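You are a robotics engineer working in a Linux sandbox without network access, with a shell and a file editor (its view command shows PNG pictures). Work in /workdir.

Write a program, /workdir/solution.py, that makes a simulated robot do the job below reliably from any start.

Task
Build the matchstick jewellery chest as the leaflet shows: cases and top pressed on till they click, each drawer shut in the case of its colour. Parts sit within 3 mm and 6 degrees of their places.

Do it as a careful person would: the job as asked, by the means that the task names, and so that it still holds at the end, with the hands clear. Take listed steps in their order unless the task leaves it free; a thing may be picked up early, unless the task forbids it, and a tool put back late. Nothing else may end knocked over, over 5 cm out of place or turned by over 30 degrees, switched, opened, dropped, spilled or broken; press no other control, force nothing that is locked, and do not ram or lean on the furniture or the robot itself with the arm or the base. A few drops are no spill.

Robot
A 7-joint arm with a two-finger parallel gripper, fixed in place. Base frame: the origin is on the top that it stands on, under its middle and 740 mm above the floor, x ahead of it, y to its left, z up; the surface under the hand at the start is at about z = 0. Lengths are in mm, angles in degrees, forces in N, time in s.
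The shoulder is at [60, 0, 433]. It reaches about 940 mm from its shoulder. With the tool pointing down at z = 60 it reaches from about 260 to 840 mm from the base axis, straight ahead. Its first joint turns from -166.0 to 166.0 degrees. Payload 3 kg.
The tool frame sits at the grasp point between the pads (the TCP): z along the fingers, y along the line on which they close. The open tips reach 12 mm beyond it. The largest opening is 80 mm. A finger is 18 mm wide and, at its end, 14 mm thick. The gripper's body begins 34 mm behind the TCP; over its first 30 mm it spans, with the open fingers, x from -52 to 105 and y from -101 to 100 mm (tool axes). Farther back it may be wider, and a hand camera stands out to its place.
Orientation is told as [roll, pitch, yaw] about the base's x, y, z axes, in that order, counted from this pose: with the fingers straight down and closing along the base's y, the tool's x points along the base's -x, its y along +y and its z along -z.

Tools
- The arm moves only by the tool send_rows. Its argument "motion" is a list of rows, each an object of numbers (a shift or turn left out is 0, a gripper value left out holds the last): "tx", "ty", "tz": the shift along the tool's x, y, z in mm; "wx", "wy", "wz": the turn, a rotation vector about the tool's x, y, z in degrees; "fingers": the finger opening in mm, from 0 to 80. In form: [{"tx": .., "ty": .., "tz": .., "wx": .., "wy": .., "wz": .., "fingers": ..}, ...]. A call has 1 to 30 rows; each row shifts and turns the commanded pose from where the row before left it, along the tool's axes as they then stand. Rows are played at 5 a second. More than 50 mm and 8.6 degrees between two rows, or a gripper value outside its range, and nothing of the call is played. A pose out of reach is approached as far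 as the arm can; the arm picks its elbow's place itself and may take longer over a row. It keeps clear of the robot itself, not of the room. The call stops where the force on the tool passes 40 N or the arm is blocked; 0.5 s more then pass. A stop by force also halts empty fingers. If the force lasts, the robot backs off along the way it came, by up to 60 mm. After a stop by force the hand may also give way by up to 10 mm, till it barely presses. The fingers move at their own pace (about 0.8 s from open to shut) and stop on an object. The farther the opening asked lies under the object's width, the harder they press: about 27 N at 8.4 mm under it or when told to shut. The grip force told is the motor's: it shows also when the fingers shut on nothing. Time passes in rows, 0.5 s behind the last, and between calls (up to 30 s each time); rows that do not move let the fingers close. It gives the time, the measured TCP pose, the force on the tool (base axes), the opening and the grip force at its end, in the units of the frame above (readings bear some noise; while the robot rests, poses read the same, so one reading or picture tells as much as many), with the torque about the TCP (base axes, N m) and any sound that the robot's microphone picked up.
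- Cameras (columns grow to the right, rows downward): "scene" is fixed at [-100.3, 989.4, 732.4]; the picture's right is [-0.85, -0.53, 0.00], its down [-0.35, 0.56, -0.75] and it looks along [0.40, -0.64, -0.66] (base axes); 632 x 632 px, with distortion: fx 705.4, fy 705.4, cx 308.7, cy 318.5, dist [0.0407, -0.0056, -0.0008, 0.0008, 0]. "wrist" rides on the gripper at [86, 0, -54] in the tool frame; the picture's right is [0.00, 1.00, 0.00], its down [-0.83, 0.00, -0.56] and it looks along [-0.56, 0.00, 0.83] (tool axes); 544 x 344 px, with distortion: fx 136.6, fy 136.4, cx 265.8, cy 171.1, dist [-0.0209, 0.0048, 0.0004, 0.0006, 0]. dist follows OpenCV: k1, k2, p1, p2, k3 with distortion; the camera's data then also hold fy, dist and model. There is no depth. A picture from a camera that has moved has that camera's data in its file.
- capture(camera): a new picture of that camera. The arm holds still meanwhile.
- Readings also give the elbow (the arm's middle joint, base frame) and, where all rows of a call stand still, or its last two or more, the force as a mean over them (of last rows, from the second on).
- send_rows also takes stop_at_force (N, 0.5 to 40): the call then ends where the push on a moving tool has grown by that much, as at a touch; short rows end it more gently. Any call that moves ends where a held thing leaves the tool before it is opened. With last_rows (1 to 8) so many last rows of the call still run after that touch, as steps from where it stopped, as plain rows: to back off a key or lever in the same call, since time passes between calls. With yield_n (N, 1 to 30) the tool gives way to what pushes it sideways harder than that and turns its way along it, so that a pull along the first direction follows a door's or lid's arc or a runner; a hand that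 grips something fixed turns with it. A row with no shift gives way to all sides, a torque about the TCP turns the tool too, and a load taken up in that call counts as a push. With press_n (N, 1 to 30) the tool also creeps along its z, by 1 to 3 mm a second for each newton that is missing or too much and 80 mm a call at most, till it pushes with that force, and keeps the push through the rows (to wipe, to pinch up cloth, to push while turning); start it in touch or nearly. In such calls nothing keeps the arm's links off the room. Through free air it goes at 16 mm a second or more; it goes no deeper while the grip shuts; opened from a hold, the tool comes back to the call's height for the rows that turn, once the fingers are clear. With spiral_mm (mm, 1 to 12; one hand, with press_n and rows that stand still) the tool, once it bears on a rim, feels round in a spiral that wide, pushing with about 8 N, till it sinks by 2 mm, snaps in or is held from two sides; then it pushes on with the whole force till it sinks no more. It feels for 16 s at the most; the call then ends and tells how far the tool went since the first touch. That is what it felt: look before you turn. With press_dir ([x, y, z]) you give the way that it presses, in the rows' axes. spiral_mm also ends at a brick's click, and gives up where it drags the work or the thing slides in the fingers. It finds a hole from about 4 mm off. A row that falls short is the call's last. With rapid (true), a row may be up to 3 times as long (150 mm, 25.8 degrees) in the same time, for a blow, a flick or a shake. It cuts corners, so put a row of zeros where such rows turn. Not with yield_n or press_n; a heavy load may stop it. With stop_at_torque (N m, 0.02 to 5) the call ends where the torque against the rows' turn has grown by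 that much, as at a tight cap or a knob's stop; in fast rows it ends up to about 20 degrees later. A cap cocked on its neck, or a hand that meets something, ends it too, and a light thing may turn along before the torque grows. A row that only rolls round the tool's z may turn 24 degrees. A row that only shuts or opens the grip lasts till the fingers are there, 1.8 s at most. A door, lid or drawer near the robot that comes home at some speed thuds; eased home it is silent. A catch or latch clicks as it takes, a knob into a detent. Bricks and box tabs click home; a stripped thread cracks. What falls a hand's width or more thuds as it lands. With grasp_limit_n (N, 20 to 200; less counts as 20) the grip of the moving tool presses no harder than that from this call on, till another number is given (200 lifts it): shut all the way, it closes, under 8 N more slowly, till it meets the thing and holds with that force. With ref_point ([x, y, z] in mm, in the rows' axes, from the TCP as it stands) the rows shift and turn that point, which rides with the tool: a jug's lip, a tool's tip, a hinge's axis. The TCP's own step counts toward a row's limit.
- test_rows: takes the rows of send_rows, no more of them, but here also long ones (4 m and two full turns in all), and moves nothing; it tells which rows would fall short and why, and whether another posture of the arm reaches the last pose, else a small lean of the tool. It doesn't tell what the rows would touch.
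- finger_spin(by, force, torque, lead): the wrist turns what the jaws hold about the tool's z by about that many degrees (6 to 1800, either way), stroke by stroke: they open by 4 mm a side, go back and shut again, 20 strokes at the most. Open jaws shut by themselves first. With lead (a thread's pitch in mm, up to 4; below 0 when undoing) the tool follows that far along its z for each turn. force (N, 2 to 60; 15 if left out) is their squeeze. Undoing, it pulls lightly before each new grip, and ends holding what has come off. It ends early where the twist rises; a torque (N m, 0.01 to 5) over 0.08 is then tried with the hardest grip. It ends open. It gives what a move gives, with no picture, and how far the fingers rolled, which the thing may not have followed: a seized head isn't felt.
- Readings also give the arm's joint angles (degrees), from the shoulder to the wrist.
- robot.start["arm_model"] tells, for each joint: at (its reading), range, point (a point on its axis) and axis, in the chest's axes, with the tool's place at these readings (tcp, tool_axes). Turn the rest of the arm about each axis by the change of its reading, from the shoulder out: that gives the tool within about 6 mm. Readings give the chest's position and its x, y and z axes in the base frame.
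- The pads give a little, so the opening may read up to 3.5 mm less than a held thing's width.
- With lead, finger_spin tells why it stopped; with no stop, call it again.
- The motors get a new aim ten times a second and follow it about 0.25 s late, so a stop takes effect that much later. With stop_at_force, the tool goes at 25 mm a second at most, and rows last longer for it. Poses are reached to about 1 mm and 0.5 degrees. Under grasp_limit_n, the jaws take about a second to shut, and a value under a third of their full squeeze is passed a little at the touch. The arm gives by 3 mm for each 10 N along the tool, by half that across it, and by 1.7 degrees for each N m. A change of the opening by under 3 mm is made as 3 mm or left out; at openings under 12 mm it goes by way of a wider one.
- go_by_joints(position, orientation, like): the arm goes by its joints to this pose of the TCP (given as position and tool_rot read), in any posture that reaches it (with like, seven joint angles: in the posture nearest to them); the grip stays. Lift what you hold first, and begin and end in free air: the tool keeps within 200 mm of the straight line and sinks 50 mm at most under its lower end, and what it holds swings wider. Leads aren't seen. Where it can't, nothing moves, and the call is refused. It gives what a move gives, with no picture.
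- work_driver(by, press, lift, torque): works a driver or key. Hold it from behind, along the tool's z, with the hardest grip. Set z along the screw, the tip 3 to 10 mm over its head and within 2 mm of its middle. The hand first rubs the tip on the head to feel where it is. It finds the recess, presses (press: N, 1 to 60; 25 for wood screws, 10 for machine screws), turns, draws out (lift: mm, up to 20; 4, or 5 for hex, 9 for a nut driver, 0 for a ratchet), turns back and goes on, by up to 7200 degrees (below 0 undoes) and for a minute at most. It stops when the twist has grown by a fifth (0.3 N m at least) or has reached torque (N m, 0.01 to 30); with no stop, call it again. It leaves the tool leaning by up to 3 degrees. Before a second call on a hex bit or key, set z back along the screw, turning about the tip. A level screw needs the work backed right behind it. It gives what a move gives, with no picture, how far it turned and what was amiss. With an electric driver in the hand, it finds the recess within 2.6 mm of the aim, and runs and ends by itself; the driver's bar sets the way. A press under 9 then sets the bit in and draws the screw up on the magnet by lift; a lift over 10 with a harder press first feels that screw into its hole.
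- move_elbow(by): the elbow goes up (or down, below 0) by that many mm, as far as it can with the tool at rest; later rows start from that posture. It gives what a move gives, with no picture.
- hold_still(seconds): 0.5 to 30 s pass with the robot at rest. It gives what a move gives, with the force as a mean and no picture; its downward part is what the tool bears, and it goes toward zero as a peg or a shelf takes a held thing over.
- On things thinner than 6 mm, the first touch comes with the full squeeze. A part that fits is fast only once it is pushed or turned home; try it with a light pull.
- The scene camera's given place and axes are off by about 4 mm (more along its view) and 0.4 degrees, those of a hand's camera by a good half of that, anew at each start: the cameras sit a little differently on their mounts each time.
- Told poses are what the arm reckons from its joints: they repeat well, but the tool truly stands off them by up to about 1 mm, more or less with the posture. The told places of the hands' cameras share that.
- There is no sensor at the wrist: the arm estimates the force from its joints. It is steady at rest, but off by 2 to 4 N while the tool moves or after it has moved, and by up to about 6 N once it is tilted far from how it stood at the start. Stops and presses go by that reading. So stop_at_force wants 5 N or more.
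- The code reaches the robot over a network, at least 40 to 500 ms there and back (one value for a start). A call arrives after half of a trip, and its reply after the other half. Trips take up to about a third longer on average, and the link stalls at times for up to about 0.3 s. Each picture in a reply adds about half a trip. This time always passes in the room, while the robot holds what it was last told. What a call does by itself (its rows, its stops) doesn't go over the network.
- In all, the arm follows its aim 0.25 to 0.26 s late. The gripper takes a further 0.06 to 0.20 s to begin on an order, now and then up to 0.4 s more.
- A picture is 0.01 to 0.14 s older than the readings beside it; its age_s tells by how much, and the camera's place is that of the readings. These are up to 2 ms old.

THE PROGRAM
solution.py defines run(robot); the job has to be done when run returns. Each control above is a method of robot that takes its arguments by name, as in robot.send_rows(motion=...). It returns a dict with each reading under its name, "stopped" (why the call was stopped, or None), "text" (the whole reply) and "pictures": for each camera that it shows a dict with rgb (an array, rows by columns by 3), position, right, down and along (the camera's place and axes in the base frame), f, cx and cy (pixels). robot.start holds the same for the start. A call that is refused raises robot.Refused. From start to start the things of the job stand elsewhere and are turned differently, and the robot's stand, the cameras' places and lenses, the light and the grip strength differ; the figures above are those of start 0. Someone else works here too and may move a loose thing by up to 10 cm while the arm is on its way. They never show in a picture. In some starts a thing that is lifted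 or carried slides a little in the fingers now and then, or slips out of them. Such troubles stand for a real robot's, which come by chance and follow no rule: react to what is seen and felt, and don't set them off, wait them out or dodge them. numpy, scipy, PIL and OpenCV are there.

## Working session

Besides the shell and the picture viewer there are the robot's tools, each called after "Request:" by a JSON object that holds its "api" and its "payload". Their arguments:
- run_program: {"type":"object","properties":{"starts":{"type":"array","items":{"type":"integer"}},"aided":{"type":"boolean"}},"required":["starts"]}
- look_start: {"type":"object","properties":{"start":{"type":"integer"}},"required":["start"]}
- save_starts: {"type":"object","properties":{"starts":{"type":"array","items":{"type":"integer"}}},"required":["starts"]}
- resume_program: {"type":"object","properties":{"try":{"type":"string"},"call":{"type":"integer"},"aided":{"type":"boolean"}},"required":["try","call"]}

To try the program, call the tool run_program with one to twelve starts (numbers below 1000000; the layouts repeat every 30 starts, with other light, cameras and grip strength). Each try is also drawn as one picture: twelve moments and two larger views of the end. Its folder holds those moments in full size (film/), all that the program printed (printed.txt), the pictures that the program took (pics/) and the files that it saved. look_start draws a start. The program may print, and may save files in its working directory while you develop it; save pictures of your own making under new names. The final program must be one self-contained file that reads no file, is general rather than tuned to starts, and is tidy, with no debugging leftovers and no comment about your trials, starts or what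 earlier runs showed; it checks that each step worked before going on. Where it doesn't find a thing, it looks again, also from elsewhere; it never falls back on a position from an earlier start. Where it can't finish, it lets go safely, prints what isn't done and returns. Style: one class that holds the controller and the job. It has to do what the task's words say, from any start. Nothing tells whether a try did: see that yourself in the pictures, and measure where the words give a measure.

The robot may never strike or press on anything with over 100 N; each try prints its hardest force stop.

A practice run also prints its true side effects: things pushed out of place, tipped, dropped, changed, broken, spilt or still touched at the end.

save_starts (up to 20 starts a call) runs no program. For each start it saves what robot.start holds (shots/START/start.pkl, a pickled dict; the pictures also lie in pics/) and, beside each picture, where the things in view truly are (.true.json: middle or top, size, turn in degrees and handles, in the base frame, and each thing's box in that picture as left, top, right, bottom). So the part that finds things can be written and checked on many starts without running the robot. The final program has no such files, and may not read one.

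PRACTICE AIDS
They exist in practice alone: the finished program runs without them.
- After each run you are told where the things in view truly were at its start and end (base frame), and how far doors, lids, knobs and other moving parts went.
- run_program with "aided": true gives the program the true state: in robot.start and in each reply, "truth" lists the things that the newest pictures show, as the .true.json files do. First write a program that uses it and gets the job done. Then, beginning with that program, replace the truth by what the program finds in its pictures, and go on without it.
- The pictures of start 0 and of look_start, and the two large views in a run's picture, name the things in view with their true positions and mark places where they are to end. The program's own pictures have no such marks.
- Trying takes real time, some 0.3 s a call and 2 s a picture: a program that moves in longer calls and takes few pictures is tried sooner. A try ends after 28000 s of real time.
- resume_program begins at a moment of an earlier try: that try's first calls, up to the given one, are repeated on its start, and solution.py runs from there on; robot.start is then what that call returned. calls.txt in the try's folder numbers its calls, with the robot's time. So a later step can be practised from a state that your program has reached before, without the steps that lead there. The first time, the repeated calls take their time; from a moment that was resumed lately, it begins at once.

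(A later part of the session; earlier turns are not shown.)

Request:
{"api": "run_program", "payload": {"starts": [1030,1031,1032,1033,1034,1035,1036,1037,1038,1039]}}

```text
start 1030: the program ran to its end; ended at 968 s after 592 calls; force stops 0; side effects: none; picture: runs/044_start1030/film.png
truly, at the start (base frame, mm): red little drawer middle [278.0, 180.0, 36.0], turned -90.0 degrees; green little drawer middle [178.0, 280.0, 36.0], turned -90.0 degrees; blue little drawer middle [178.0, 180.0, 36.0], turned -90.0 degrees; yellow little drawer middle [278.0, 280.0, 36.0], turned -90.0 degrees; little mirror middle [379.0, 425.0, 60.0], turned -90.0 degrees; ring cone middle [375.0, 175.0, 45.0], turned -90.0 degrees; ring cone middle [375.0, 120.0, 45.0], turned -90.0 degrees; red drawer case middle [187.0, 705.0, 44.0], turned -90.0 degrees; green drawer case middle [317.0, 585.0, 44.0], turned -90.0 degrees; blue drawer case middle [187.0, 585.0, 44.0], turned -90.0 degrees; yellow drawer case middle [317.0, 705.0, 44.0], turned -90.0 degrees; chest top middle [375.0, 265.0, 40.0], turned -90.0 degrees; chest foot middle [237.0, 425.0, 36.0], turned -90.0 degrees; drawer work board middle [267.0, 425.0, 19.0], turned -90.0 degrees; jewellery chest leaflet middle [545.0, 338.0, 133.0], turned -91.0 degrees
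truly, at the end (base frame, mm): red little drawer middle [229.0, 425.0, 58.0], turned -90.0 degrees; green little drawer middle [229.0, 425.0, 88.0], turned -90.0 degrees; blue little drawer middle [229.0, 426.0, 118.0], turned -90.0 degrees; yellow little drawer middle [229.0, 425.0, 148.0], turned -90.0 degrees; little mirror middle [256.0, 425.0, 202.0], turned -90.0 degrees; ring cone middle [226.0, 399.0, 194.0], turned -16.0 degrees; ring cone middle [226.0, 453.0, 194.0], turned 131.0 degrees; red drawer case middle [237.0, 425.0, 58.0], turned -90.0 degrees; green drawer case middle [237.0, 425.0, 88.0], turned -90.0 degrees; blue drawer case middle [237.0, 425.0, 118.0], turned -90.0 degrees; yellow drawer case middle [237.0, 425.0, 148.0], turned -90.0 degrees; chest top middle [237.0, 425.0, 174.0], turned -90.0 degrees; chest foot middle [237.0, 425.0, 36.0], turned -90.0 degrees; drawer work board middle [267.0, 425.0, 19.0], turned -90.0 degrees; jewellery chest leaflet middle [545.0, 338.0, 133.0], turned -91.0 degrees
The chest is built.

start 1031: the program ran to its end; ended at 1025 s after 550 calls; force stops 0; side effects: none; picture: runs/044_start1031/film.png
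truly, at the start (base frame, mm): red little drawer middle [328.0, 180.0, 36.0], turned -90.0 degrees; green little drawer middle [228.0, 280.0, 36.0], turned -90.0 degrees; blue little drawer middle [228.0, 180.0, 36.0], turned -90.0 degrees; yellow little drawer middle [328.0, 280.0, 36.0], turned -90.0 degrees; little mirror middle [429.0, 425.0, 60.0], turned -90.0 degrees; ring cone middle [425.0, 175.0, 45.0], turned -90.0 degrees; ring cone middle [425.0, 120.0, 45.0], turned -90.0 degrees; red drawer case middle [237.0, 705.0, 44.0], turned -90.0 degrees; green drawer case middle [367.0, 585.0, 44.0], turned -90.0 degrees; blue drawer case middle [237.0, 585.0, 44.0], turned -90.0 degrees; yellow drawer case middle [367.0, 705.0, 44.0], turned -90.0 degrees; chest top middle [425.0, 265.0, 40.0], turned -90.0 degrees; chest foot middle [287.0, 425.0, 36.0], turned -90.0 degrees; jewellery chest leaflet middle [592.0, 419.0, 133.0], turned -93.0 degrees; drawer work board middle [317.0, 425.0, 19.0], turned -90.0 degrees
truly, at the end (base frame, mm): red little drawer middle [279.0, 425.0, 58.0], turned -90.0 degrees; green little drawer middle [279.0, 425.0, 88.0], turned -90.0 degrees; blue little drawer middle [279.0, 425.0, 118.0], turned -89.0 degrees; yellow little drawer middle [279.0, 425.0, 148.0], turned -89.0 degrees; little mirror middle [306.0, 425.0, 202.0], turned -89.0 degrees; ring cone middle [275.0, 452.0, 194.0], turned -15.0 degrees; ring cone middle [276.0, 398.0, 194.0], turned 91.0 degrees; red drawer case middle [287.0, 425.0, 58.0], turned -90.0 degrees; green drawer case middle [287.0, 425.0, 88.0], turned -90.0 degrees; blue drawer case middle [287.0, 425.0, 118.0], turned -89.0 degrees; yellow drawer case middle [287.0, 425.0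, 148.0], turned -89.0 degrees; chest top middle [287.0, 425.0, 174.0], turned -89.0 degrees; chest foot middle [287.0, 425.0, 36.0], turned -90.0 degrees; drawer work board middle [317.0, 425.0, 19.0], turned -90.0 degrees; jewellery chest leaflet middle [592.0, 419.0, 133.0], turned -93.0 degrees
The chest is built.

start 1032: the program ran to its end; ended at 898 s after 550 calls; force stops 0; side effects: none; picture: runs/044_start1032/film.png
truly, at the start (base frame, mm): red little drawer middle [328.0, 180.0, 36.0], turned -90.0 degrees; green little drawer middle [228.0, 280.0, 36.0], turned -90.0 degrees; blue little drawer middle [228.0, 180.0, 36.0], turned -90.0 degrees; yellow little drawer middle [328.0, 280.0, 36.0], turned -90.0 degrees; little mirror middle [429.0, 425.0, 60.0], turned -90.0 degrees; ring cone middle [425.0, 175.0, 45.0], turned -90.0 degrees; ring cone middle [425.0, 120.0, 45.0], turned -90.0 degrees; red drawer case middle [237.0, 705.0, 44.0], turned -90.0 degrees; green drawer case middle [367.0, 585.0, 44.0], turned -90.0 degrees; blue drawer case middle [237.0, 585.0, 44.0], turned -90.0 degrees; yellow drawer case middle [367.0, 705.0, 44.0], turned -90.0 degrees; chest top middle [425.0, 265.0, 40.0], turned -90.0 degrees
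truly, at the end (base frame, mm): red little drawer middle [279.0, 425.0, 58.0], turned -90.0 degrees; green little drawer middle [279.0, 425.0, 88.0], turned -90.0 degrees; blue little drawer middle [279.0, 425.0, 118.0], turned -90.0 degrees; yellow little drawer middle [279.0, 426.0, 148.0], turned -90.0 degrees; little mirror middle [306.0, 425.0, 202.0], turned -90.0 degrees; ring cone middle [276.0, 452.0, 194.0], turned -23.0 degrees; ring cone middle [277.0, 398.0, 194.0], turned -22.0 degrees; red drawer case middle [287.0, 425.0, 58.0], turned -90.0 degrees; green drawer case middle [287.0, 425.0, 88.0], turned -90.0 degrees; blue drawer case middle [287.0, 425.0, 118.0], turned -90.0 degrees; yellow drawer case middle [287.0, 425.0, 148.0], turned -90.0 degrees; chest top middle [287.0, 425.0, 174.0], turned -90.0 degrees; chest foot middle [287.0, 425.0, 36.0], turned -90.0 degrees; drawer work board middle [317.0, 425.0, 19.0], turned -90.0 degrees; jewellery chest leaflet middle [591.0, 450.0, 133.0], turned -90.0 degrees
The chest is built.

start 1033: the program ran to its end; ended at 997 s after 613 calls; force stops 0; side effects: none; picture: runs/044_start1033/film.png
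truly, at the start (base frame, mm): red little drawer middle [328.0, 180.0, 36.0], turned -90.0 degrees; green little drawer middle [228.0, 280.0, 36.0], turned -90.0 degrees; blue little drawer middle [228.0, 180.0, 36.0], turned -90.0 degrees; yellow little drawer middle [328.0, 280.0, 36.0], turned -90.0 degrees; little mirror middle [429.0, 425.0, 60.0], turned -90.0 degrees; ring cone middle [425.0, 175.0, 45.0], turned -90.0 degrees; ring cone middle [425.0, 120.0, 45.0], turned -90.0 degrees; red drawer case middle [237.0, 705.0, 44.0], turned -90.0 degrees; green drawer case middle [367.0, 585.0, 44.0], turned -90.0 degrees; blue drawer case middle [237.0, 585.0, 44.0], turned -90.0 degrees; yellow drawer case middle [367.0, 705.0, 44.0], turned -90.0 degrees; chest top middle [425.0, 265.0, 40.0], turned -90.0 degrees; jewellery chest leaflet middle [589.0, 432.0, 133.0], turned -88.0 degrees; chest foot middle [287.0, 425.0, 36.0], turned -90.0 degrees; drawer work board middle [317.0, 425.0, 19.0], turned -90.0 degrees
truly, at the end (base frame, mm): red little drawer middle [279.0, 425.0, 58.0], turned -91.0 degrees; green little drawer middle [278.0, 425.0, 88.0], turned -90.0 degrees; blue little drawer middle [278.0, 425.0, 118.0], turned -90.0 degrees; yellow little drawer middle [279.0, 425.0, 148.0], turned -90.0 degrees; little mirror middle [306.0, 425.0, 202.0], turned -91.0 degrees; ring cone middle [275.0, 398.0, 194.0], turned -27.0 degrees; ring cone middle [276.0, 452.0, 194.0], turned 56.0 degrees; red drawer case middle [287.0, 425.0, 58.0], turned -91.0 degrees; green drawer case middle [287.0, 425.0, 88.0], turned -90.0 degrees; blue drawer case middle [287.0, 425.0, 118.0], turned -90.0 degrees; yellow drawer case middle [287.0, 425.0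, 148.0], turned -90.0 degrees; chest top middle [287.0, 425.0, 174.0], turned -90.0 degrees; chest foot middle [287.0, 425.0, 36.0], turned -90.0 degrees; drawer work board middle [317.0, 425.0, 19.0], turned -90.0 degrees; jewellery chest leaflet middle [589.0, 432.0, 133.0], turned -88.0 degrees
Trouble: the red drawer slipped out of the fingers.
The chest is built.

start 1034: the program ran to its end; ended at 924 s after 543 calls; force stops 0; side effects: none; picture: runs/044_start1034/film.png
truly, at the start (base frame, mm): red little drawer middle [328.0, 180.0, 36.0], turned -90.0 degrees; green little drawer middle [228.0, 280.0, 36.0], turned -90.0 degrees; blue little drawer middle [228.0, 180.0, 36.0], turned -90.0 degrees; yellow little drawer middle [328.0, 280.0, 36.0], turned -90.0 degrees; little mirror middle [429.0, 425.0, 60.0], turned -90.0 degrees; ring cone middle [425.0, 175.0, 45.0], turned -90.0 degrees; ring cone middle [425.0, 120.0, 45.0], turned -90.0 degrees; red drawer case middle [237.0, 705.0, 44.0], turned -90.0 degrees; green drawer case middle [367.0, 585.0, 44.0], turned -90.0 degrees; blue drawer case middle [237.0, 585.0, 44.0], turned -90.0 degrees; yellow drawer case middle [367.0, 705.0, 44.0], turned -90.0 degrees; chest top middle [425.0, 265.0, 40.0], turned -90.0 degrees; jewellery chest leaflet middle [591.0, 397.0, 133.0], turned -91.0 degrees; drawer work board middle [317.0, 425.0, 19.0], turned -90.0 degrees; chest foot middle [287.0, 425.0, 36.0], turned -90.0 degrees
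truly, at the end (base frame, mm): red little drawer middle [279.0, 426.0, 58.0], turned -89.0 degrees; green little drawer middle [279.0, 425.0, 88.0], turned -89.0 degrees; blue little drawer middle [279.0, 426.0, 118.0], turned -90.0 degrees; yellow little drawer middle [279.0, 426.0, 148.0], turned -89.0 degrees; little mirror middle [306.0, 425.0, 202.0], turned -89.0 degrees; ring cone middle [275.0, 452.0, 194.0], turned -22.0 degrees; ring cone middle [276.0, 398.0, 194.0], turned -1.0 degrees; red drawer case middle [287.0, 425.0, 58.0], turned -89.0 degrees; green drawer case middle [287.0, 425.0, 88.0], turned -89.0 degrees; blue drawer case middle [287.0, 425.0, 118.0], turned -90.0 degrees; yellow drawer case middle [287.0, 425.0, 148.0], turned -89.0 degrees; chest top middle [287.0, 425.0, 174.0], turned -89.0 degrees; chest foot middle [287.0, 425.0, 36.0], turned -90.0 degrees; drawer work board middle [317.0, 425.0, 19.0], turned -90.0 degrees; jewellery chest leaflet middle [591.0, 397.0, 133.0], turned -91.0 degrees
The chest is built.

start 1035: the program ran to its end; ended at 1141 s after 622 calls; force stops 0; side effects: none; picture: runs/044_start1035/film.png
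truly, at the start (base frame, mm): red little drawer middle [328.0, 130.0, 36.0], turned -90.0 degrees; green little drawer middle [228.0, 230.0, 36.0], turned -90.0 degrees; blue little drawer middle [228.0, 130.0, 36.0], turned -90.0 degrees; yellow little drawer middle [328.0, 230.0, 36.0], turned -90.0 degrees; little mirror middle [429.0, 375.0, 60.0], turned -90.0 degrees; ring cone middle [425.0, 125.0, 45.0], turned -90.0 degrees; ring cone middle [425.0, 70.0, 45.0], turned -90.0 degrees; red drawer case middle [237.0, 655.0, 44.0], turned -90.0 degrees; green drawer case middle [367.0, 535.0, 44.0], turned -90.0 degrees; blue drawer case middle [237.0, 535.0, 44.0], turned -90.0 degrees; yellow drawer case middle [367.0, 655.0, 44.0], turned -90.0 degrees; chest top middle [425.0, 215.0, 40.0], turned -90.0 degrees; chest foot middle [287.0, 375.0, 36.0], turned -90.0 degrees; drawer work board middle [317.0, 375.0, 19.0], turned -90.0 degrees
truly, at the end (base frame, mm): red little drawer middle [279.0, 376.0, 58.0], turned -89.0 degrees; green little drawer middle [279.0, 375.0, 88.0], turned -89.0 degrees; blue little drawer middle [279.0, 375.0, 118.0], turned -89.0 degrees; yellow little drawer middle [279.0, 375.0, 148.0], turned -89.0 degrees; little mirror middle [306.0, 376.0, 202.0], turned -89.0 degrees; ring cone middle [275.0, 402.0, 194.0], turned -23.0 degrees; ring cone middle [276.0, 348.0, 194.0], turned -6.0 degrees; red drawer case middle [287.0, 375.0, 58.0], turned -89.0 degrees; green drawer case middle [287.0, 375.0, 88.0], turned -89.0 degrees; blue drawer case middle [287.0, 375.0, 118.0], turned -89.0 degrees; yellow drawer case middle [287.0, 375.0, 148.0], turned -89.0 degrees; chest top middle [287.0, 375.0, 174.0], turned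 -89.0 degrees; chest foot middle [287.0, 375.0, 36.0], turned -90.0 degrees; drawer work board middle [317.0, 375.0, 19.0], turned -90.0 degrees; jewellery chest leaflet middle [582.0, 403.0, 133.0], turned -90.0 degrees
Trouble: the green drawer slipped out of the fingers.
Trouble: the yellow drawer slipped out of the fingers.
The chest is built.

start 1036: the program ran to its end; ended at 1075 s after 592 calls; force stops 0; side effects: none; picture: runs/044_start1036/film.png
truly, at the start (base frame, mm): red little drawer middle [328.0, 180.0, 36.0], turned -90.0 degrees; green little drawer middle [228.0, 280.0, 36.0], turned -90.0 degrees; blue little drawer middle [228.0, 180.0, 36.0], turned -90.0 degrees; yellow little drawer middle [328.0, 280.0, 36.0], turned -90.0 degrees; little mirror middle [429.0, 425.0, 60.0], turned -90.0 degrees; ring cone middle [425.0, 175.0, 45.0], turned -90.0 degrees; ring cone middle [425.0, 120.0, 45.0], turned -90.0 degrees; red drawer case middle [237.0, 705.0, 44.0], turned -90.0 degrees; green drawer case middle [367.0, 585.0, 44.0], turned -90.0 degrees; blue drawer case middle [237.0, 585.0, 44.0], turned -90.0 degrees; yellow drawer case middle [367.0, 705.0, 44.0], turned -90.0 degrees; chest top middle [425.0, 265.0, 40.0], turned -90.0 degrees; chest foot middle [287.0, 425.0, 36.0], turned -90.0 degrees; drawer work board middle [317.0, 425.0, 19.0], turned -90.0 degrees; jewellery chest leaflet middle [592.0, 366.0, 133.0], turned -91.0 degrees
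truly, at the end (base frame, mm): red little drawer middle [278.0, 425.0, 58.0], turned -90.0 degrees; green little drawer middle [278.0, 424.0, 88.0], turned -90.0 degrees; blue little drawer middle [278.0, 424.0, 118.0], turned -90.0 degrees; yellow little drawer middle [278.0, 425.0, 148.0], turned -90.0 degrees; little mirror middle [305.0, 425.0, 202.0], turned -90.0 degrees; ring cone middle [275.0, 398.0, 194.0], turned -19.0 degrees; ring cone middle [275.0, 452.0, 194.0], turned 55.0 degrees; red drawer case middle [287.0, 425.0, 58.0], turned -90.0 degrees; green drawer case middle [287.0, 425.0, 88.0], turned -90.0 degrees; blue drawer case middle [287.0, 425.0, 118.0], turned -90.0 degrees; yellow drawer case middle [287.0, 425.0, 148.0], turned -90.0 degrees; chest top middle [287.0, 425.0, 174.0], turned -90.0 degrees; chest foot middle [287.0, 425.0, 36.0], turned -90.0 degrees; drawer work board middle [317.0, 425.0, 19.0], turned -90.0 degrees; jewellery chest leaflet middle [592.0, 366.0, 133.0], turned -91.0 degrees
Trouble: the red drawer slipped out of the fingers.
The chest is built.

start 1037: the program ran to its end; ended at 1028 s after 552 calls; force stops 0; side effects: none; picture: runs/044_start1037/film.png
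truly, at the start (base frame, mm): red little drawer middle [328.0, 180.0, 36.0], turned -90.0 degrees; green little drawer middle [228.0, 280.0, 36.0], turned -90.0 degrees; blue little drawer middle [228.0, 180.0, 36.0], turned -90.0 degrees; yellow little drawer middle [328.0, 280.0, 36.0], turned -90.0 degrees; little mirror middle [429.0, 425.0, 60.0], turned -90.0 degrees; ring cone middle [425.0, 175.0, 45.0], turned -90.0 degrees; ring cone middle [425.0, 120.0, 45.0], turned -90.0 degrees; red drawer case middle [237.0, 705.0, 44.0], turned -90.0 degrees; green drawer case middle [367.0, 585.0, 44.0], turned -90.0 degrees; blue drawer case middle [237.0, 585.0, 44.0], turned -90.0 degrees; yellow drawer case middle [367.0, 705.0, 44.0], turned -90.0 degrees; chest top middle [425.0, 265.0, 40.0], turned -90.0 degrees; chest foot middle [287.0, 425.0, 36.0], turned -90.0 degrees; drawer work board middle [317.0, 425.0, 19.0], turned -90.0 degrees
truly, at the end (base frame, mm): red little drawer middle [278.0, 425.0, 58.0], turned -90.0 degrees; green little drawer middle [278.0, 425.0, 88.0], turned -91.0 degrees; blue little drawer middle [278.0, 425.0, 118.0], turned -90.0 degrees; yellow little drawer middle [278.0, 425.0, 148.0], turned -90.0 degrees; little mirror middle [306.0, 426.0, 202.0], turned -90.0 degrees; ring cone middle [276.0, 452.0, 194.0], turned -26.0 degrees; ring cone middle [275.0, 399.0, 194.0], turned -19.0 degrees; red drawer case middle [287.0, 425.0, 58.0], turned -90.0 degrees; green drawer case middle [287.0, 425.0, 88.0], turned -91.0 degrees; blue drawer case middle [287.0, 425.0, 118.0], turned -90.0 degrees; yellow drawer case middle [287.0, 425.0, 148.0], turned -90.0 degrees; chest top middle [287.0, 425.0, 174.0], turned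 -90.0 degrees; chest foot middle [287.0, 425.0, 36.0], turned -90.0 degrees; drawer work board middle [317.0, 425.0, 19.0], turned -90.0 degrees; jewellery chest leaflet middle [591.0, 318.0, 133.0], turned -87.0 degrees
The chest is built.

start 1038: the program ran to its end; ended at 820 s after 519 calls; force stops 0; side effects: none; picture: runs/044_start1038/film.png
truly, at the start (base frame, mm): red little drawer middle [328.0, 230.0, 36.0], turned -90.0 degrees; green little drawer middle [228.0, 330.0, 36.0], turned -90.0 degrees; blue little drawer middle [228.0, 230.0, 36.0], turned -90.0 degrees; yellow little drawer middle [328.0, 330.0, 36.0], turned -90.0 degrees; little mirror middle [429.0, 475.0, 60.0], turned -90.0 degrees; ring cone middle [425.0, 225.0, 45.0], turned -90.0 degrees; ring cone middle [425.0, 170.0, 45.0], turned -90.0 degrees; red drawer case middle [237.0, 755.0, 44.0], turned -90.0 degrees; green drawer case middle [367.0, 635.0, 44.0], turned -90.0 degrees; blue drawer case middle [237.0, 635.0, 44.0], turned -90.0 degrees; yellow drawer case middle [367.0, 755.0, 44.0], turned -90.0 degrees; chest top middle [425.0, 315.0, 40.0], turned -90.0 degrees; chest foot middle [287.0, 475.0, 36.0], turned -90.0 degrees; drawer work board middle [317.0, 475.0, 19.0], turned -90.0 degrees
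truly, at the end (base frame, mm): red little drawer middle [279.0, 474.0, 58.0], turned -90.0 degrees; green little drawer middle [279.0, 475.0, 88.0], turned -90.0 degrees; blue little drawer middle [279.0, 475.0, 118.0], turned -90.0 degrees; yellow little drawer middle [279.0, 475.0, 148.0], turned -89.0 degrees; little mirror middle [306.0, 475.0, 202.0], turned -89.0 degrees; ring cone middle [276.0, 502.0, 194.0], turned -24.0 degrees; ring cone middle [276.0, 448.0, 194.0], turned -31.0 degrees; red drawer case middle [287.0, 475.0, 58.0], turned -90.0 degrees; green drawer case middle [287.0, 475.0, 88.0], turned -90.0 degrees; blue drawer case middle [287.0, 475.0, 118.0], turned -90.0 degrees; yellow drawer case middle [287.0, 475.0, 148.0], turned -89.0 degrees; chest top middle [287.0, 475.0, 174.0], turned -89.0 degrees; chest foot middle [287.0, 475.0, 36.0], turned -90.0 degrees; drawer work board middle [317.0, 475.0, 19.0], turned -90.0 degrees; jewellery chest leaflet middle [591.0, 489.0, 133.0], turned -92.0 degrees
The chest is built.

start 1039: the program ran to its end; ended at 1389 s after 768 calls; force stops 0; side effects: none; picture: runs/044_start1039/film.png
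truly, at the start (base frame, mm): red little drawer middle [328.0, 180.0, 36.0], turned -90.0 degrees; green little drawer middle [228.0, 280.0, 36.0], turned -90.0 degrees; blue little drawer middle [228.0, 180.0, 36.0], turned -90.0 degrees; yellow little drawer middle [328.0, 280.0, 36.0], turned -90.0 degrees; little mirror middle [429.0, 425.0, 60.0], turned -90.0 degrees; ring cone middle [425.0, 175.0, 45.0], turned -90.0 degrees; ring cone middle [425.0, 120.0, 45.0], turned -90.0 degrees; red drawer case middle [237.0, 705.0, 44.0], turned -90.0 degrees; green drawer case middle [367.0, 585.0, 44.0], turned -90.0 degrees; blue drawer case middle [237.0, 585.0, 44.0], turned -90.0 degrees; yellow drawer case middle [367.0, 705.0, 44.0], turned -90.0 degrees; chest top middle [425.0, 265.0, 40.0], turned -90.0 degrees; jewellery chest leaflet middle [597.0, 398.0, 133.0], turned -89.0 degrees; chest foot middle [287.0, 425.0, 36.0], turned -90.0 degrees; drawer work board middle [317.0, 425.0, 19.0], turned -90.0 degrees
truly, at the end (base frame, mm): red little drawer middle [279.0, 425.0, 58.0], turned -90.0 degrees; green little drawer middle [279.0, 426.0, 88.0], turned -90.0 degrees; blue little drawer middle [279.0, 425.0, 118.0], turned -90.0 degrees; yellow little drawer middle [279.0, 425.0, 148.0], turned -90.0 degrees; little mirror middle [306.0, 425.0, 202.0], turned -90.0 degrees; ring cone middle [276.0, 452.0, 194.0], turned -27.0 degrees; ring cone middle [276.0, 398.0, 194.0], turned -73.0 degrees; red drawer case middle [287.0, 425.0, 58.0], turned -90.0 degrees; green drawer case middle [287.0, 425.0, 88.0], turned -90.0 degrees; blue drawer case middle [287.0, 425.0, 118.0], turned -90.0 degrees; yellow drawer case middle [287.0, 425.0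, 148.0], turned -89.0 degrees; chest top middle [287.0, 425.0, 174.0], turned -90.0 degrees; chest foot middle [287.0, 425.0, 36.0], turned -90.0 degrees; drawer work board middle [317.0, 425.0, 19.0], turned -90.0 degrees; jewellery chest leaflet middle [597.0, 398.0, 133.0], turned -89.0 degrees
Trouble: the blue case slipped out of the fingers.
Trouble: the yellow case slipped out of the fingers.
Trouble: the right cone slipped out of the fingers.
The chest is built.
```

View /workdir/runs/044_start1039/film.png

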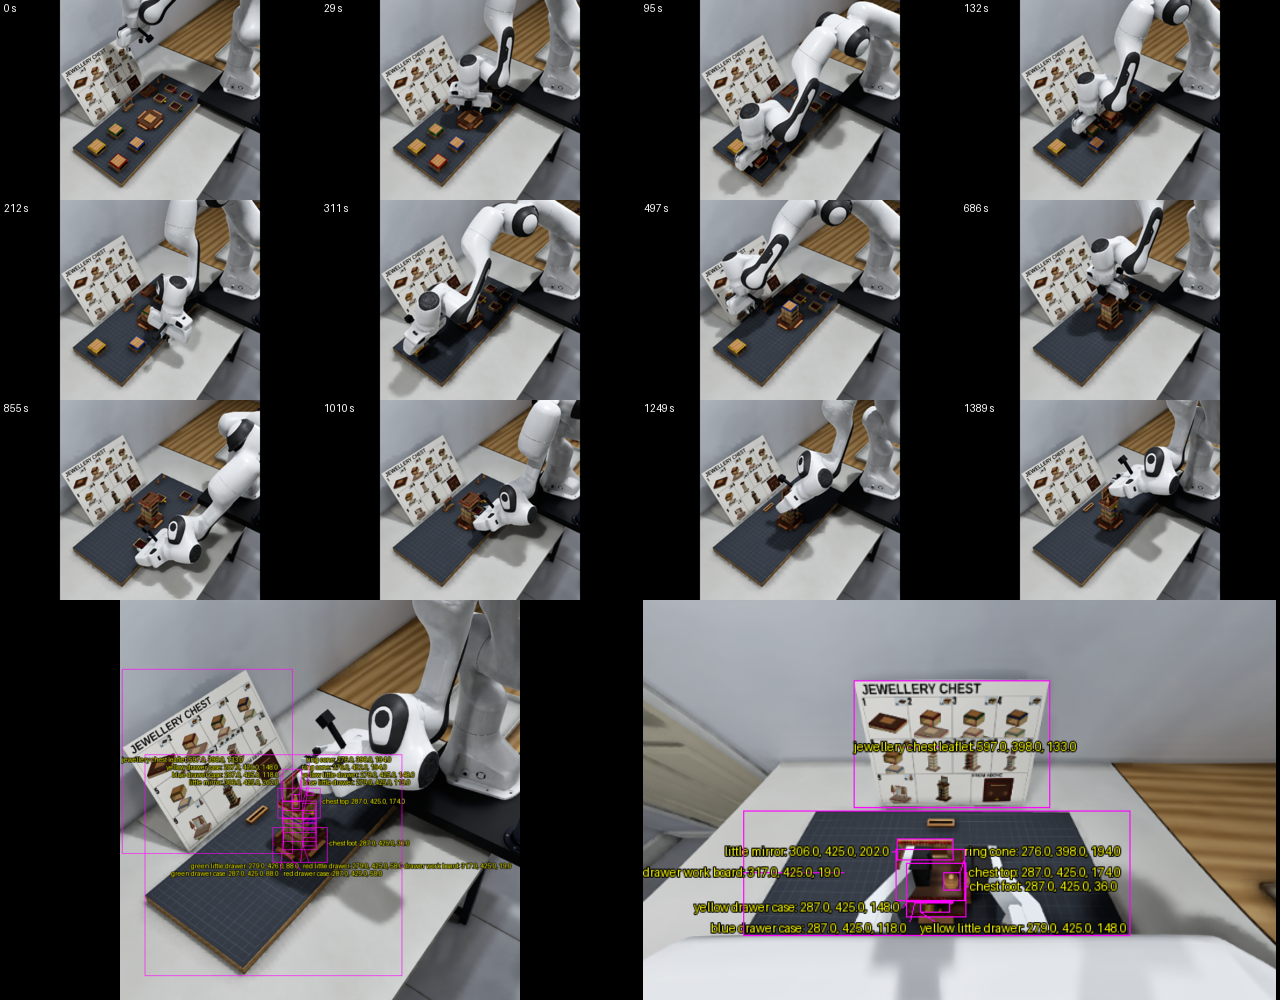

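```bash
cd /workdir/runs; ls 044_start1039; head -c 1500 044_start1039/calls.txt; for d in 044_*; do echo $d $(grep -c -i snap $d/calls.txt); done; cp /workdir/solution.py /workdir/dev/solution_044.py
```

```text
calls.txt
film
film.png
pics
printed.txt
solution.py
1 0.2 s capture
2 6.4 s test_rows
3 9.9 s send_rows
4 11.1 s hold_still
5 11.2 s capture
6 13.1 s test_rows
7 15.6 s send_rows
8 16.8 s move_elbow
9 17.9 s hold_still
10 18.0 s capture
11 18.3 s test_rows
12 21.9 s send_rows
13 23.1 s hold_still
14 23.2 s capture
15 23.5 s test_rows
16 26.5 s send_rows
17 27.8 s move_elbow
18 28.9 s hold_still
19 29.0 s capture
20 29.3 s test_rows
21 33.1 s send_rows
22 34.4 s move_elbow
23 35.6 s hold_still
24 35.7 s capture
25 36.6 s test_rows
26 41.0 s send_rows
27 42.2 s hold_still
28 42.4 s capture
29 42.6 s test_rows
30 47.3 s send_rows
31 48.5 s hold_still
32 48.6 s capture
33 70.2 s test_rows
34 75.5 s send_rows
35 76.6 s hold_still
36 76.8 s capture
37 77.8 s test_rows
38 83.4 s send_rows
39 84.5 s send_rows
40 85.6 s hold_still
41 85.7 s capture
42 87.3 s send_rows
43 89.6 s send_rows
44 90.8 s send_rows
45 92.4 s send_rows
46 94.8 s send_rows
47 95.6 s test_rows
48 99.6 s send_rows
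49 100.7 s hold_still
50 100.9 s capture
51 103.6 s send_rows
52 105.3 s send_rows
53 106.4 s hold_still
54 106.6 s capture
55 109.2 s send_rows
56 110.6 s send_rows
57 111.4 s send_rows
58 112.3 s send_rows
59 113.1 s send_rows
60 114.0 s send_rows
61 114.8 s send_rows
62 115.7 s send_rows
63 116.7 s send_rows
64 118.8 s send_rows
65 120.0 s hold_still
66 120.1 s capture
67 121.2 s test_rows
68 124.5 s send_rows
69 125.3 s send_rows
70 126.5 s hold_still
71 126.6 s capture
72 127.5 s test_rows
73 130.0 s send_rows
74 130.8 s send_rows
75 132.0 s hold_st044_start1030 0
044_start1031 0
044_start1032 0
044_start1033 0
044_start1034 0
044_start1035 0
044_start1036 0
044_start1037 0
044_start1038 0
044_start1039 0
```

Request:
{"api": "run_program", "payload": {"starts": [1040,1041,1042,1043,1044,1045,1046,1047,1048,1049]}}

```text
start 1040: the program ran to its end; ended at 940 s after 559 calls; force stops 0; side effects: none; picture: runs/045_start1040/film.png
truly, at the start (base frame, mm): red little drawer middle [328.0, 180.0, 36.0], turned -90.0 degrees; green little drawer middle [228.0, 280.0, 36.0], turned -90.0 degrees; blue little drawer middle [228.0, 180.0, 36.0], turned -90.0 degrees; yellow little drawer middle [328.0, 280.0, 36.0], turned -90.0 degrees; little mirror middle [429.0, 425.0, 60.0], turned -90.0 degrees; ring cone middle [425.0, 175.0, 45.0], turned -90.0 degrees; ring cone middle [425.0, 120.0, 45.0], turned -90.0 degrees; red drawer case middle [237.0, 705.0, 44.0], turned -90.0 degrees; green drawer case middle [367.0, 585.0, 44.0], turned -90.0 degrees; blue drawer case middle [237.0, 585.0, 44.0], turned -90.0 degrees; yellow drawer case middle [367.0, 705.0, 44.0], turned -90.0 degrees; chest top middle [425.0, 265.0, 40.0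], turned -90.0 degrees; jewellery chest leaflet middle [598.0, 425.0, 133.0], turned -90.0 degrees
truly, at the end (base frame, mm): red little drawer middle [279.0, 425.0, 58.0], turned -90.0 degrees; green little drawer middle [279.0, 425.0, 88.0], turned -90.0 degrees; blue little drawer middle [279.0, 425.0, 118.0], turned -90.0 degrees; yellow little drawer middle [279.0, 425.0, 148.0], turned -90.0 degrees; little mirror middle [306.0, 425.0, 202.0], turned -91.0 degrees; ring cone middle [276.0, 452.0, 194.0], turned -29.0 degrees; ring cone middle [275.0, 399.0, 194.0], turned -18.0 degrees; red drawer case middle [287.0, 425.0, 58.0], turned -90.0 degrees; green drawer case middle [287.0, 425.0, 88.0], turned -90.0 degrees; blue drawer case middle [287.0, 425.0, 118.0], turned -90.0 degrees; yellow drawer case middle [287.0, 425.0, 148.0], turned -90.0 degrees; chest top middle [287.0, 425.0, 174.0], turned -90.0 degrees; chest foot middle [287.0, 425.0, 36.0], turned -90.0 degrees; drawer work board middle [317.0, 425.0, 19.0], turned -90.0 degrees; jewellery chest leaflet middle [598.0, 425.0, 133.0], turned -90.0 degrees
The chest is built.

start 1041: the program ran to its end; ended at 1046 s after 565 calls; force stops 0; side effects: none; picture: runs/045_start1041/film.png
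truly, at the start (base frame, mm): red little drawer middle [278.0, 180.0, 36.0], turned -90.0 degrees; green little drawer middle [178.0, 280.0, 36.0], turned -90.0 degrees; blue little drawer middle [178.0, 180.0, 36.0], turned -90.0 degrees; yellow little drawer middle [278.0, 280.0, 36.0], turned -90.0 degrees; little mirror middle [379.0, 425.0, 60.0], turned -90.0 degrees; ring cone middle [375.0, 175.0, 45.0], turned -90.0 degrees; ring cone middle [375.0, 120.0, 45.0], turned -90.0 degrees; red drawer case middle [187.0, 705.0, 44.0], turned -90.0 degrees; green drawer case middle [317.0, 585.0, 44.0], turned -90.0 degrees; blue drawer case middle [187.0, 585.0, 44.0], turned -90.0 degrees; yellow drawer case middle [317.0, 705.0, 44.0], turned -90.0 degrees; chest top middle [375.0, 265.0, 40.0], turned -90.0 degrees; chest foot middle [237.0, 425.0, 36.0], turned -90.0 degrees; drawer work board middle [267.0, 425.0, 19.0], turned -90.0 degrees; jewellery chest leaflet middle [542.0, 401.0, 133.0], turned -89.0 degrees
truly, at the end (base frame, mm): red little drawer middle [229.0, 426.0, 58.0], turned -90.0 degrees; green little drawer middle [229.0, 425.0, 88.0], turned -90.0 degrees; blue little drawer middle [229.0, 425.0, 118.0], turned -90.0 degrees; yellow little drawer middle [229.0, 426.0, 148.0], turned -90.0 degrees; little mirror middle [256.0, 425.0, 202.0], turned -90.0 degrees; ring cone middle [226.0, 399.0, 194.0], turned -31.0 degrees; ring cone middle [226.0, 453.0, 194.0], turned 123.0 degrees; red drawer case middle [237.0, 426.0, 58.0], turned -90.0 degrees; green drawer case middle [237.0, 426.0, 88.0], turned -90.0 degrees; blue drawer case middle [237.0, 426.0, 118.0], turned -90.0 degrees; yellow drawer case middle [237.0, 426.0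, 148.0], turned -90.0 degrees; chest top middle [237.0, 426.0, 174.0], turned -90.0 degrees; chest foot middle [237.0, 426.0, 36.0], turned -90.0 degrees; drawer work board middle [267.0, 425.0, 19.0], turned -90.0 degrees; jewellery chest leaflet middle [542.0, 401.0, 133.0], turned -89.0 degrees
The chest is built.

start 1042: the program ran to its end; ended at 932 s after 590 calls; force stops 0; side effects: none; picture: runs/045_start1042/film.png
truly, at the start (base frame, mm): red little drawer middle [278.0, 180.0, 36.0], turned -90.0 degrees; green little drawer middle [178.0, 280.0, 36.0], turned -90.0 degrees; blue little drawer middle [178.0, 180.0, 36.0], turned -90.0 degrees; yellow little drawer middle [278.0, 280.0, 36.0], turned -90.0 degrees; little mirror middle [379.0, 425.0, 60.0], turned -90.0 degrees; ring cone middle [375.0, 175.0, 45.0], turned -90.0 degrees; ring cone middle [375.0, 120.0, 45.0], turned -90.0 degrees; red drawer case middle [187.0, 705.0, 44.0], turned -90.0 degrees; green drawer case middle [317.0, 585.0, 44.0], turned -90.0 degrees; blue drawer case middle [187.0, 585.0, 44.0], turned -90.0 degrees; yellow drawer case middle [317.0, 705.0, 44.0], turned -90.0 degrees; chest top middle [375.0, 265.0, 40.0], turned -90.0 degrees; chest foot middle [237.0, 425.0, 36.0], turned -90.0 degrees; drawer work board middle [267.0, 425.0, 19.0], turned -90.0 degrees; jewellery chest leaflet middle [549.0, 364.0, 133.0], turned -91.0 degrees
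truly, at the end (base frame, mm): red little drawer middle [229.0, 426.0, 58.0], turned -91.0 degrees; green little drawer middle [229.0, 425.0, 88.0], turned -91.0 degrees; blue little drawer middle [229.0, 425.0, 118.0], turned -91.0 degrees; yellow little drawer middle [229.0, 425.0, 148.0], turned -91.0 degrees; little mirror middle [256.0, 425.0, 202.0], turned -90.0 degrees; ring cone middle [226.0, 452.0, 194.0], turned -9.0 degrees; ring cone middle [225.0, 398.0, 194.0], turned -4.0 degrees; red drawer case middle [237.0, 425.0, 58.0], turned -91.0 degrees; green drawer case middle [237.0, 425.0, 88.0], turned -91.0 degrees; blue drawer case middle [237.0, 425.0, 118.0], turned -91.0 degrees; yellow drawer case middle [237.0, 425.0, 148.0], turned -91.0 degrees; chest top middle [237.0, 425.0, 174.0], turned -91.0 degrees; chest foot middle [237.0, 425.0, 36.0], turned -91.0 degrees; drawer work board middle [267.0, 425.0, 19.0], turned -90.0 degrees; jewellery chest leaflet middle [549.0, 364.0, 133.0], turned -91.0 degrees
The chest is built.

start 1043: the program ran to its end; ended at 1085 s after 563 calls; force stops 0; side effects: none; picture: runs/045_start1043/film.png
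truly, at the start (base frame, mm): red little drawer middle [278.0, 180.0, 36.0], turned -90.0 degrees; green little drawer middle [178.0, 280.0, 36.0], turned -90.0 degrees; blue little drawer middle [178.0, 180.0, 36.0], turned -90.0 degrees; yellow little drawer middle [278.0, 280.0, 36.0], turned -90.0 degrees; little mirror middle [379.0, 425.0, 60.0], turned -90.0 degrees; ring cone middle [375.0, 175.0, 45.0], turned -90.0 degrees; ring cone middle [375.0, 120.0, 45.0], turned -90.0 degrees; red drawer case middle [187.0, 705.0, 44.0], turned -90.0 degrees; green drawer case middle [317.0, 585.0, 44.0], turned -90.0 degrees; blue drawer case middle [187.0, 585.0, 44.0], turned -90.0 degrees; yellow drawer case middle [317.0, 705.0, 44.0], turned -90.0 degrees; chest top middle [375.0, 265.0, 40.0], turned -90.0 degrees; chest foot middle [237.0, 425.0, 36.0], turned -90.0 degrees; drawer work board middle [267.0, 425.0, 19.0], turned -90.0 degrees; jewellery chest leaflet middle [539.0, 458.0, 133.0], turned -87.0 degrees
truly, at the end (base frame, mm): red little drawer middle [228.0, 425.0, 58.0], turned -90.0 degrees; green little drawer middle [228.0, 425.0, 88.0], turned -90.0 degrees; blue little drawer middle [228.0, 426.0, 118.0], turned -90.0 degrees; yellow little drawer middle [228.0, 426.0, 148.0], turned -90.0 degrees; little mirror middle [255.0, 425.0, 202.0], turned -90.0 degrees; ring cone middle [225.0, 399.0, 194.0], turned -14.0 degrees; ring cone middle [225.0, 452.0, 194.0], turned 67.0 degrees; red drawer case middle [237.0, 425.0, 58.0], turned -90.0 degrees; green drawer case middle [237.0, 425.0, 88.0], turned -90.0 degrees; blue drawer case middle [237.0, 425.0, 118.0], turned -90.0 degrees; yellow drawer case middle [237.0, 425.0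, 148.0], turned -90.0 degrees; chest top middle [237.0, 425.0, 174.0], turned -90.0 degrees; chest foot middle [237.0, 425.0, 36.0], turned -90.0 degrees; drawer work board middle [267.0, 425.0, 19.0], turned -90.0 degrees; jewellery chest leaflet middle [539.0, 458.0, 133.0], turned -87.0 degrees
The chest is built.

start 1044: the program ran to its end; ended at 892 s after 549 calls; force stops 0; side effects: none; picture: runs/045_start1044/film.png
truly, at the start (base frame, mm): red little drawer middle [328.0, 180.0, 36.0], turned -90.0 degrees; green little drawer middle [228.0, 280.0, 36.0], turned -90.0 degrees; blue little drawer middle [228.0, 180.0, 36.0], turned -90.0 degrees; yellow little drawer middle [328.0, 280.0, 36.0], turned -90.0 degrees; little mirror middle [429.0, 425.0, 60.0], turned -90.0 degrees; ring cone middle [425.0, 175.0, 45.0], turned -90.0 degrees; ring cone middle [425.0, 120.0, 45.0], turned -90.0 degrees; red drawer case middle [237.0, 705.0, 44.0], turned -90.0 degrees; green drawer case middle [367.0, 585.0, 44.0], turned -90.0 degrees; blue drawer case middle [237.0, 585.0, 44.0], turned -90.0 degrees; yellow drawer case middle [367.0, 705.0, 44.0], turned -90.0 degrees; chest top middle [425.0, 265.0, 40.0], turned -90.0 degrees; chest foot middle [287.0, 425.0, 36.0], turned -90.0 degrees; drawer work board middle [317.0, 425.0, 19.0], turned -90.0 degrees; jewellery chest leaflet middle [591.0, 437.0, 133.0], turned -91.0 degrees
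truly, at the end (base frame, mm): red little drawer middle [279.0, 426.0, 58.0], turned -90.0 degrees; green little drawer middle [279.0, 425.0, 88.0], turned -90.0 degrees; blue little drawer middle [279.0, 425.0, 118.0], turned -90.0 degrees; yellow little drawer middle [279.0, 425.0, 148.0], turned -89.0 degrees; little mirror middle [306.0, 425.0, 202.0], turned -90.0 degrees; ring cone middle [276.0, 452.0, 194.0], turned -30.0 degrees; ring cone middle [277.0, 398.0, 194.0], turned 90.0 degrees; red drawer case middle [287.0, 425.0, 58.0], turned -90.0 degrees; green drawer case middle [287.0, 425.0, 88.0], turned -90.0 degrees; blue drawer case middle [287.0, 425.0, 118.0], turned -90.0 degrees; yellow drawer case middle [287.0, 425.0, 148.0], turned -89.0 degrees; chest top middle [287.0, 425.0, 174.0], turned -90.0 degrees; chest foot middle [287.0, 425.0, 36.0], turned -90.0 degrees; drawer work board middle [317.0, 425.0, 19.0], turned -90.0 degrees; jewellery chest leaflet middle [591.0, 437.0, 133.0], turned -91.0 degrees
The chest is built.

start 1045: the program ran to its end; ended at 969 s after 568 calls; force stops 0; side effects: none; picture: runs/045_start1045/film.png
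truly, at the start (base frame, mm): red little drawer middle [328.0, 180.0, 36.0], turned -90.0 degrees; green little drawer middle [228.0, 280.0, 36.0], turned -90.0 degrees; blue little drawer middle [228.0, 180.0, 36.0], turned -90.0 degrees; yellow little drawer middle [328.0, 280.0, 36.0], turned -90.0 degrees; little mirror middle [429.0, 425.0, 60.0], turned -90.0 degrees; ring cone middle [425.0, 175.0, 45.0], turned -90.0 degrees; ring cone middle [425.0, 120.0, 45.0], turned -90.0 degrees; red drawer case middle [237.0, 705.0, 44.0], turned -90.0 degrees; green drawer case middle [367.0, 585.0, 44.0], turned -90.0 degrees; blue drawer case middle [237.0, 585.0, 44.0], turned -90.0 degrees; yellow drawer case middle [367.0, 705.0, 44.0], turned -90.0 degrees; chest top middle [425.0, 265.0, 40.0], turned -90.0 degrees; jewellery chest leaflet middle [590.0, 395.0, 133.0], turned -90.0 degrees; drawer work board middle [317.0, 425.0, 19.0], turned -90.0 degrees; chest foot middle [287.0, 425.0, 36.0], turned -90.0 degrees
truly, at the end (base frame, mm): red little drawer middle [279.0, 425.0, 58.0], turned -90.0 degrees; green little drawer middle [279.0, 426.0, 88.0], turned -90.0 degrees; blue little drawer middle [279.0, 425.0, 118.0], turned -90.0 degrees; yellow little drawer middle [279.0, 425.0, 148.0], turned -90.0 degrees; little mirror middle [307.0, 425.0, 202.0], turned -90.0 degrees; ring cone middle [276.0, 452.0, 194.0], turned -21.0 degrees; ring cone middle [277.0, 398.0, 194.0], turned -10.0 degrees; red drawer case middle [287.0, 425.0, 58.0], turned -90.0 degrees; green drawer case middle [287.0, 425.0, 88.0], turned -90.0 degrees; blue drawer case middle [287.0, 425.0, 118.0], turned -90.0 degrees; yellow drawer case middle [287.0, 425.0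, 148.0], turned -90.0 degrees; chest top middle [287.0, 425.0, 174.0], turned -90.0 degrees; chest foot middle [287.0, 425.0, 36.0], turned -90.0 degrees; drawer work board middle [317.0, 425.0, 19.0], turned -90.0 degrees; jewellery chest leaflet middle [590.0, 395.0, 133.0], turned -90.0 degrees
The chest is built.

start 1046: the program ran to its end; ended at 916 s after 567 calls; force stops 0; side effects: none; picture: runs/045_start1046/film.png
truly, at the start (base frame, mm): red little drawer middle [230.0, -228.0, 36.0], turned 180.0 degrees; green little drawer middle [330.0, -128.0, 36.0], turned 180.0 degrees; blue little drawer middle [230.0, -128.0, 36.0], turned 180.0 degrees; yellow little drawer middle [330.0, -228.0, 36.0], turned 180.0 degrees; little mirror middle [475.0, -329.0, 60.0], turned 180.0 degrees; ring cone middle [225.0, -325.0, 45.0], turned 180.0 degrees; ring cone middle [170.0, -325.0, 45.0], turned 180.0 degrees; red drawer case middle [755.0, -137.0, 44.0], turned 180.0 degrees; green drawer case middle [635.0, -267.0, 44.0], turned 180.0 degrees; blue drawer case middle [635.0, -137.0, 44.0], turned 180.0 degrees; yellow drawer case middle [755.0, -267.0, 44.0], turned 180.0 degrees; chest top middle [315.0, -325.0, 40.0], turned 180.0 degrees; chest foot middle [475.0, -187.0, 36.0], turned 180.0 degrees; drawer work board middle [475.0, -217.0, 19.0], turned 180.0 degrees
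truly, at the end (base frame, mm): red little drawer middle [475.0, -178.0, 58.0], turned -180.0 degrees; green little drawer middle [475.0, -178.0, 88.0], turned -180.0 degrees; blue little drawer middle [475.0, -179.0, 118.0], turned -180.0 degrees; yellow little drawer middle [475.0, -179.0, 148.0], turned -179.0 degrees; little mirror middle [475.0, -206.0, 202.0], turned -180.0 degrees; ring cone middle [448.0, -176.0, 194.0], turned -117.0 degrees; ring cone middle [502.0, -175.0, 194.0], turned 53.0 degrees; red drawer case middle [475.0, -187.0, 58.0], turned 180.0 degrees; green drawer case middle [475.0, -187.0, 88.0], turned -180.0 degrees; blue drawer case middle [475.0, -187.0, 118.0], turned -180.0 degrees; yellow drawer case middle [475.0, -187.0, 148.0], turned -179.0 degrees; chest top middle [475.0, -187.0, 174.0], turned -180.0 degrees; chest foot middle [475.0, -187.0, 36.0], turned -180.0 degrees; drawer work board middle [475.0, -217.0, 19.0], turned 180.0 degrees; jewellery chest leaflet middle [477.0, -491.0, 133.0], turned 179.0 degrees
Trouble: the left cone slipped out of the fingers.
The chest is built.

start 1047: the program ran to its end; ended at 1016 s after 552 calls; force stops 0; side effects: none; picture: runs/045_start1047/film.png
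truly, at the start (base frame, mm): red little drawer middle [278.0, 180.0, 36.0], turned -90.0 degrees; green little drawer middle [178.0, 280.0, 36.0], turned -90.0 degrees; blue little drawer middle [178.0, 180.0, 36.0], turned -90.0 degrees; yellow little drawer middle [278.0, 280.0, 36.0], turned -90.0 degrees; little mirror middle [379.0, 425.0, 60.0], turned -90.0 degrees; ring cone middle [375.0, 175.0, 45.0], turned -90.0 degrees; ring cone middle [375.0, 120.0, 45.0], turned -90.0 degrees; red drawer case middle [187.0, 705.0, 44.0], turned -90.0 degrees; green drawer case middle [317.0, 585.0, 44.0], turned -90.0 degrees; blue drawer case middle [187.0, 585.0, 44.0], turned -90.0 degrees; yellow drawer case middle [317.0, 705.0, 44.0], turned -90.0 degrees; chest top middle [375.0, 265.0, 40.0], turned -90.0 degrees; chest foot middle [237.0, 425.0, 36.0], turned -90.0 degrees; drawer work board middle [267.0, 425.0, 19.0], turned -90.0 degrees; jewellery chest leaflet middle [546.0, 409.0, 133.0], turned -91.0 degrees
truly, at the end (base frame, mm): red little drawer middle [228.0, 425.0, 58.0], turned -90.0 degrees; green little drawer middle [228.0, 425.0, 88.0], turned -90.0 degrees; blue little drawer middle [228.0, 426.0, 118.0], turned -89.0 degrees; yellow little drawer middle [228.0, 425.0, 148.0], turned -89.0 degrees; little mirror middle [256.0, 426.0, 202.0], turned -89.0 degrees; ring cone middle [225.0, 452.0, 194.0], turned -21.0 degrees; ring cone middle [226.0, 398.0, 194.0], turned -10.0 degrees; red drawer case middle [237.0, 425.0, 58.0], turned -90.0 degrees; green drawer case middle [237.0, 425.0, 88.0], turned -90.0 degrees; blue drawer case middle [237.0, 425.0, 118.0], turned -89.0 degrees; yellow drawer case middle [237.0, 425.0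, 148.0], turned -89.0 degrees; chest top middle [237.0, 425.0, 174.0], turned -89.0 degrees; chest foot middle [237.0, 425.0, 36.0], turned -90.0 degrees; drawer work board middle [267.0, 425.0, 19.0], turned -90.0 degrees; jewellery chest leaflet middle [546.0, 409.0, 133.0], turned -91.0 degrees
The chest is built.

start 1048: the program ran to its end; ended at 991 s after 574 calls; force stops 0; side effects: none; picture: runs/045_start1048/film.png
truly, at the start (base frame, mm): red little drawer middle [328.0, 230.0, 36.0], turned -90.0 degrees; green little drawer middle [228.0, 330.0, 36.0], turned -90.0 degrees; blue little drawer middle [228.0, 230.0, 36.0], turned -90.0 degrees; yellow little drawer middle [328.0, 330.0, 36.0], turned -90.0 degrees; little mirror middle [429.0, 475.0, 60.0], turned -90.0 degrees; ring cone middle [425.0, 225.0, 45.0], turned -90.0 degrees; ring cone middle [425.0, 170.0, 45.0], turned -90.0 degrees; red drawer case middle [237.0, 755.0, 44.0], turned -90.0 degrees; green drawer case middle [367.0, 635.0, 44.0], turned -90.0 degrees; blue drawer case middle [237.0, 635.0, 44.0], turned -90.0 degrees; yellow drawer case middle [367.0, 755.0, 44.0], turned -90.0 degrees; chest top middle [425.0, 315.0, 40.0], turned -90.0 degrees; chest foot middle [287.0, 475.0, 36.0], turned -90.0 degrees; drawer work board middle [317.0, 475.0, 19.0], turned -90.0 degrees
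truly, at the end (base frame, mm): red little drawer middle [279.0, 475.0, 58.0], turned -90.0 degrees; green little drawer middle [279.0, 475.0, 88.0], turned -90.0 degrees; blue little drawer middle [279.0, 475.0, 118.0], turned -90.0 degrees; yellow little drawer middle [279.0, 475.0, 148.0], turned -90.0 degrees; little mirror middle [306.0, 475.0, 202.0], turned -90.0 degrees; ring cone middle [276.0, 448.0, 194.0], turned -24.0 degrees; ring cone middle [276.0, 502.0, 194.0], turned -5.0 degrees; red drawer case middle [287.0, 475.0, 58.0], turned -90.0 degrees; green drawer case middle [287.0, 475.0, 88.0], turned -90.0 degrees; blue drawer case middle [287.0, 475.0, 118.0], turned -90.0 degrees; yellow drawer case middle [287.0, 475.0, 148.0], turned -90.0 degrees; chest top middle [287.0, 475.0, 174.0], turned -90.0 degrees; chest foot middle [287.0, 475.0, 36.0], turned -90.0 degrees; drawer work board middle [317.0, 475.0, 19.0], turned -90.0 degrees; jewellery chest leaflet middle [595.0, 426.0, 133.0], turned -89.0 degrees
The chest is built.

start 1049: the program ran to its end; ended at 1042 s after 558 calls; force stops 0; side effects: none; picture: runs/045_start1049/film.png
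truly, at the start (base frame, mm): red little drawer middle [278.0, 180.0, 36.0], turned -90.0 degrees; green little drawer middle [178.0, 280.0, 36.0], turned -90.0 degrees; blue little drawer middle [178.0, 180.0, 36.0], turned -90.0 degrees; yellow little drawer middle [278.0, 280.0, 36.0], turned -90.0 degrees; little mirror middle [379.0, 425.0, 60.0], turned -90.0 degrees; ring cone middle [375.0, 175.0, 45.0], turned -90.0 degrees; ring cone middle [375.0, 120.0, 45.0], turned -90.0 degrees; red drawer case middle [187.0, 705.0, 44.0], turned -90.0 degrees; green drawer case middle [317.0, 585.0, 44.0], turned -90.0 degrees; blue drawer case middle [187.0, 585.0, 44.0], turned -90.0 degrees; yellow drawer case middle [317.0, 705.0, 44.0], turned -90.0 degrees; chest top middle [375.0, 265.0, 40.0], turned -90.0 degrees; jewellery chest leaflet middle [530.0, 429.0, 133.0], turned -90.0 degrees
truly, at the end (base frame, mm): red little drawer middle [229.0, 425.0, 58.0], turned -90.0 degrees; green little drawer middle [229.0, 426.0, 88.0], turned -90.0 degrees; blue little drawer middle [229.0, 425.0, 118.0], turned -90.0 degrees; yellow little drawer middle [229.0, 425.0, 148.0], turned -89.0 degrees; little mirror middle [256.0, 425.0, 202.0], turned -89.0 degrees; ring cone middle [226.0, 452.0, 194.0], turned -14.0 degrees; ring cone middle [226.0, 399.0, 194.0], turned -9.0 degrees; red drawer case middle [237.0, 425.0, 58.0], turned -90.0 degrees; green drawer case middle [237.0, 425.0, 88.0], turned -90.0 degrees; blue drawer case middle [237.0, 425.0, 118.0], turned -90.0 degrees; yellow drawer case middle [237.0, 425.0, 148.0], turned -89.0 degrees; chest top middle [237.0, 425.0, 174.0], turned -90.0 degrees; chest foot middle [237.0, 425.0, 36.0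], turned -90.0 degrees; drawer work board middle [267.0, 425.0, 19.0], turned -90.0 degrees; jewellery chest leaflet middle [530.0, 429.0, 133.0], turned -90.0 degrees
The chest is built.
```

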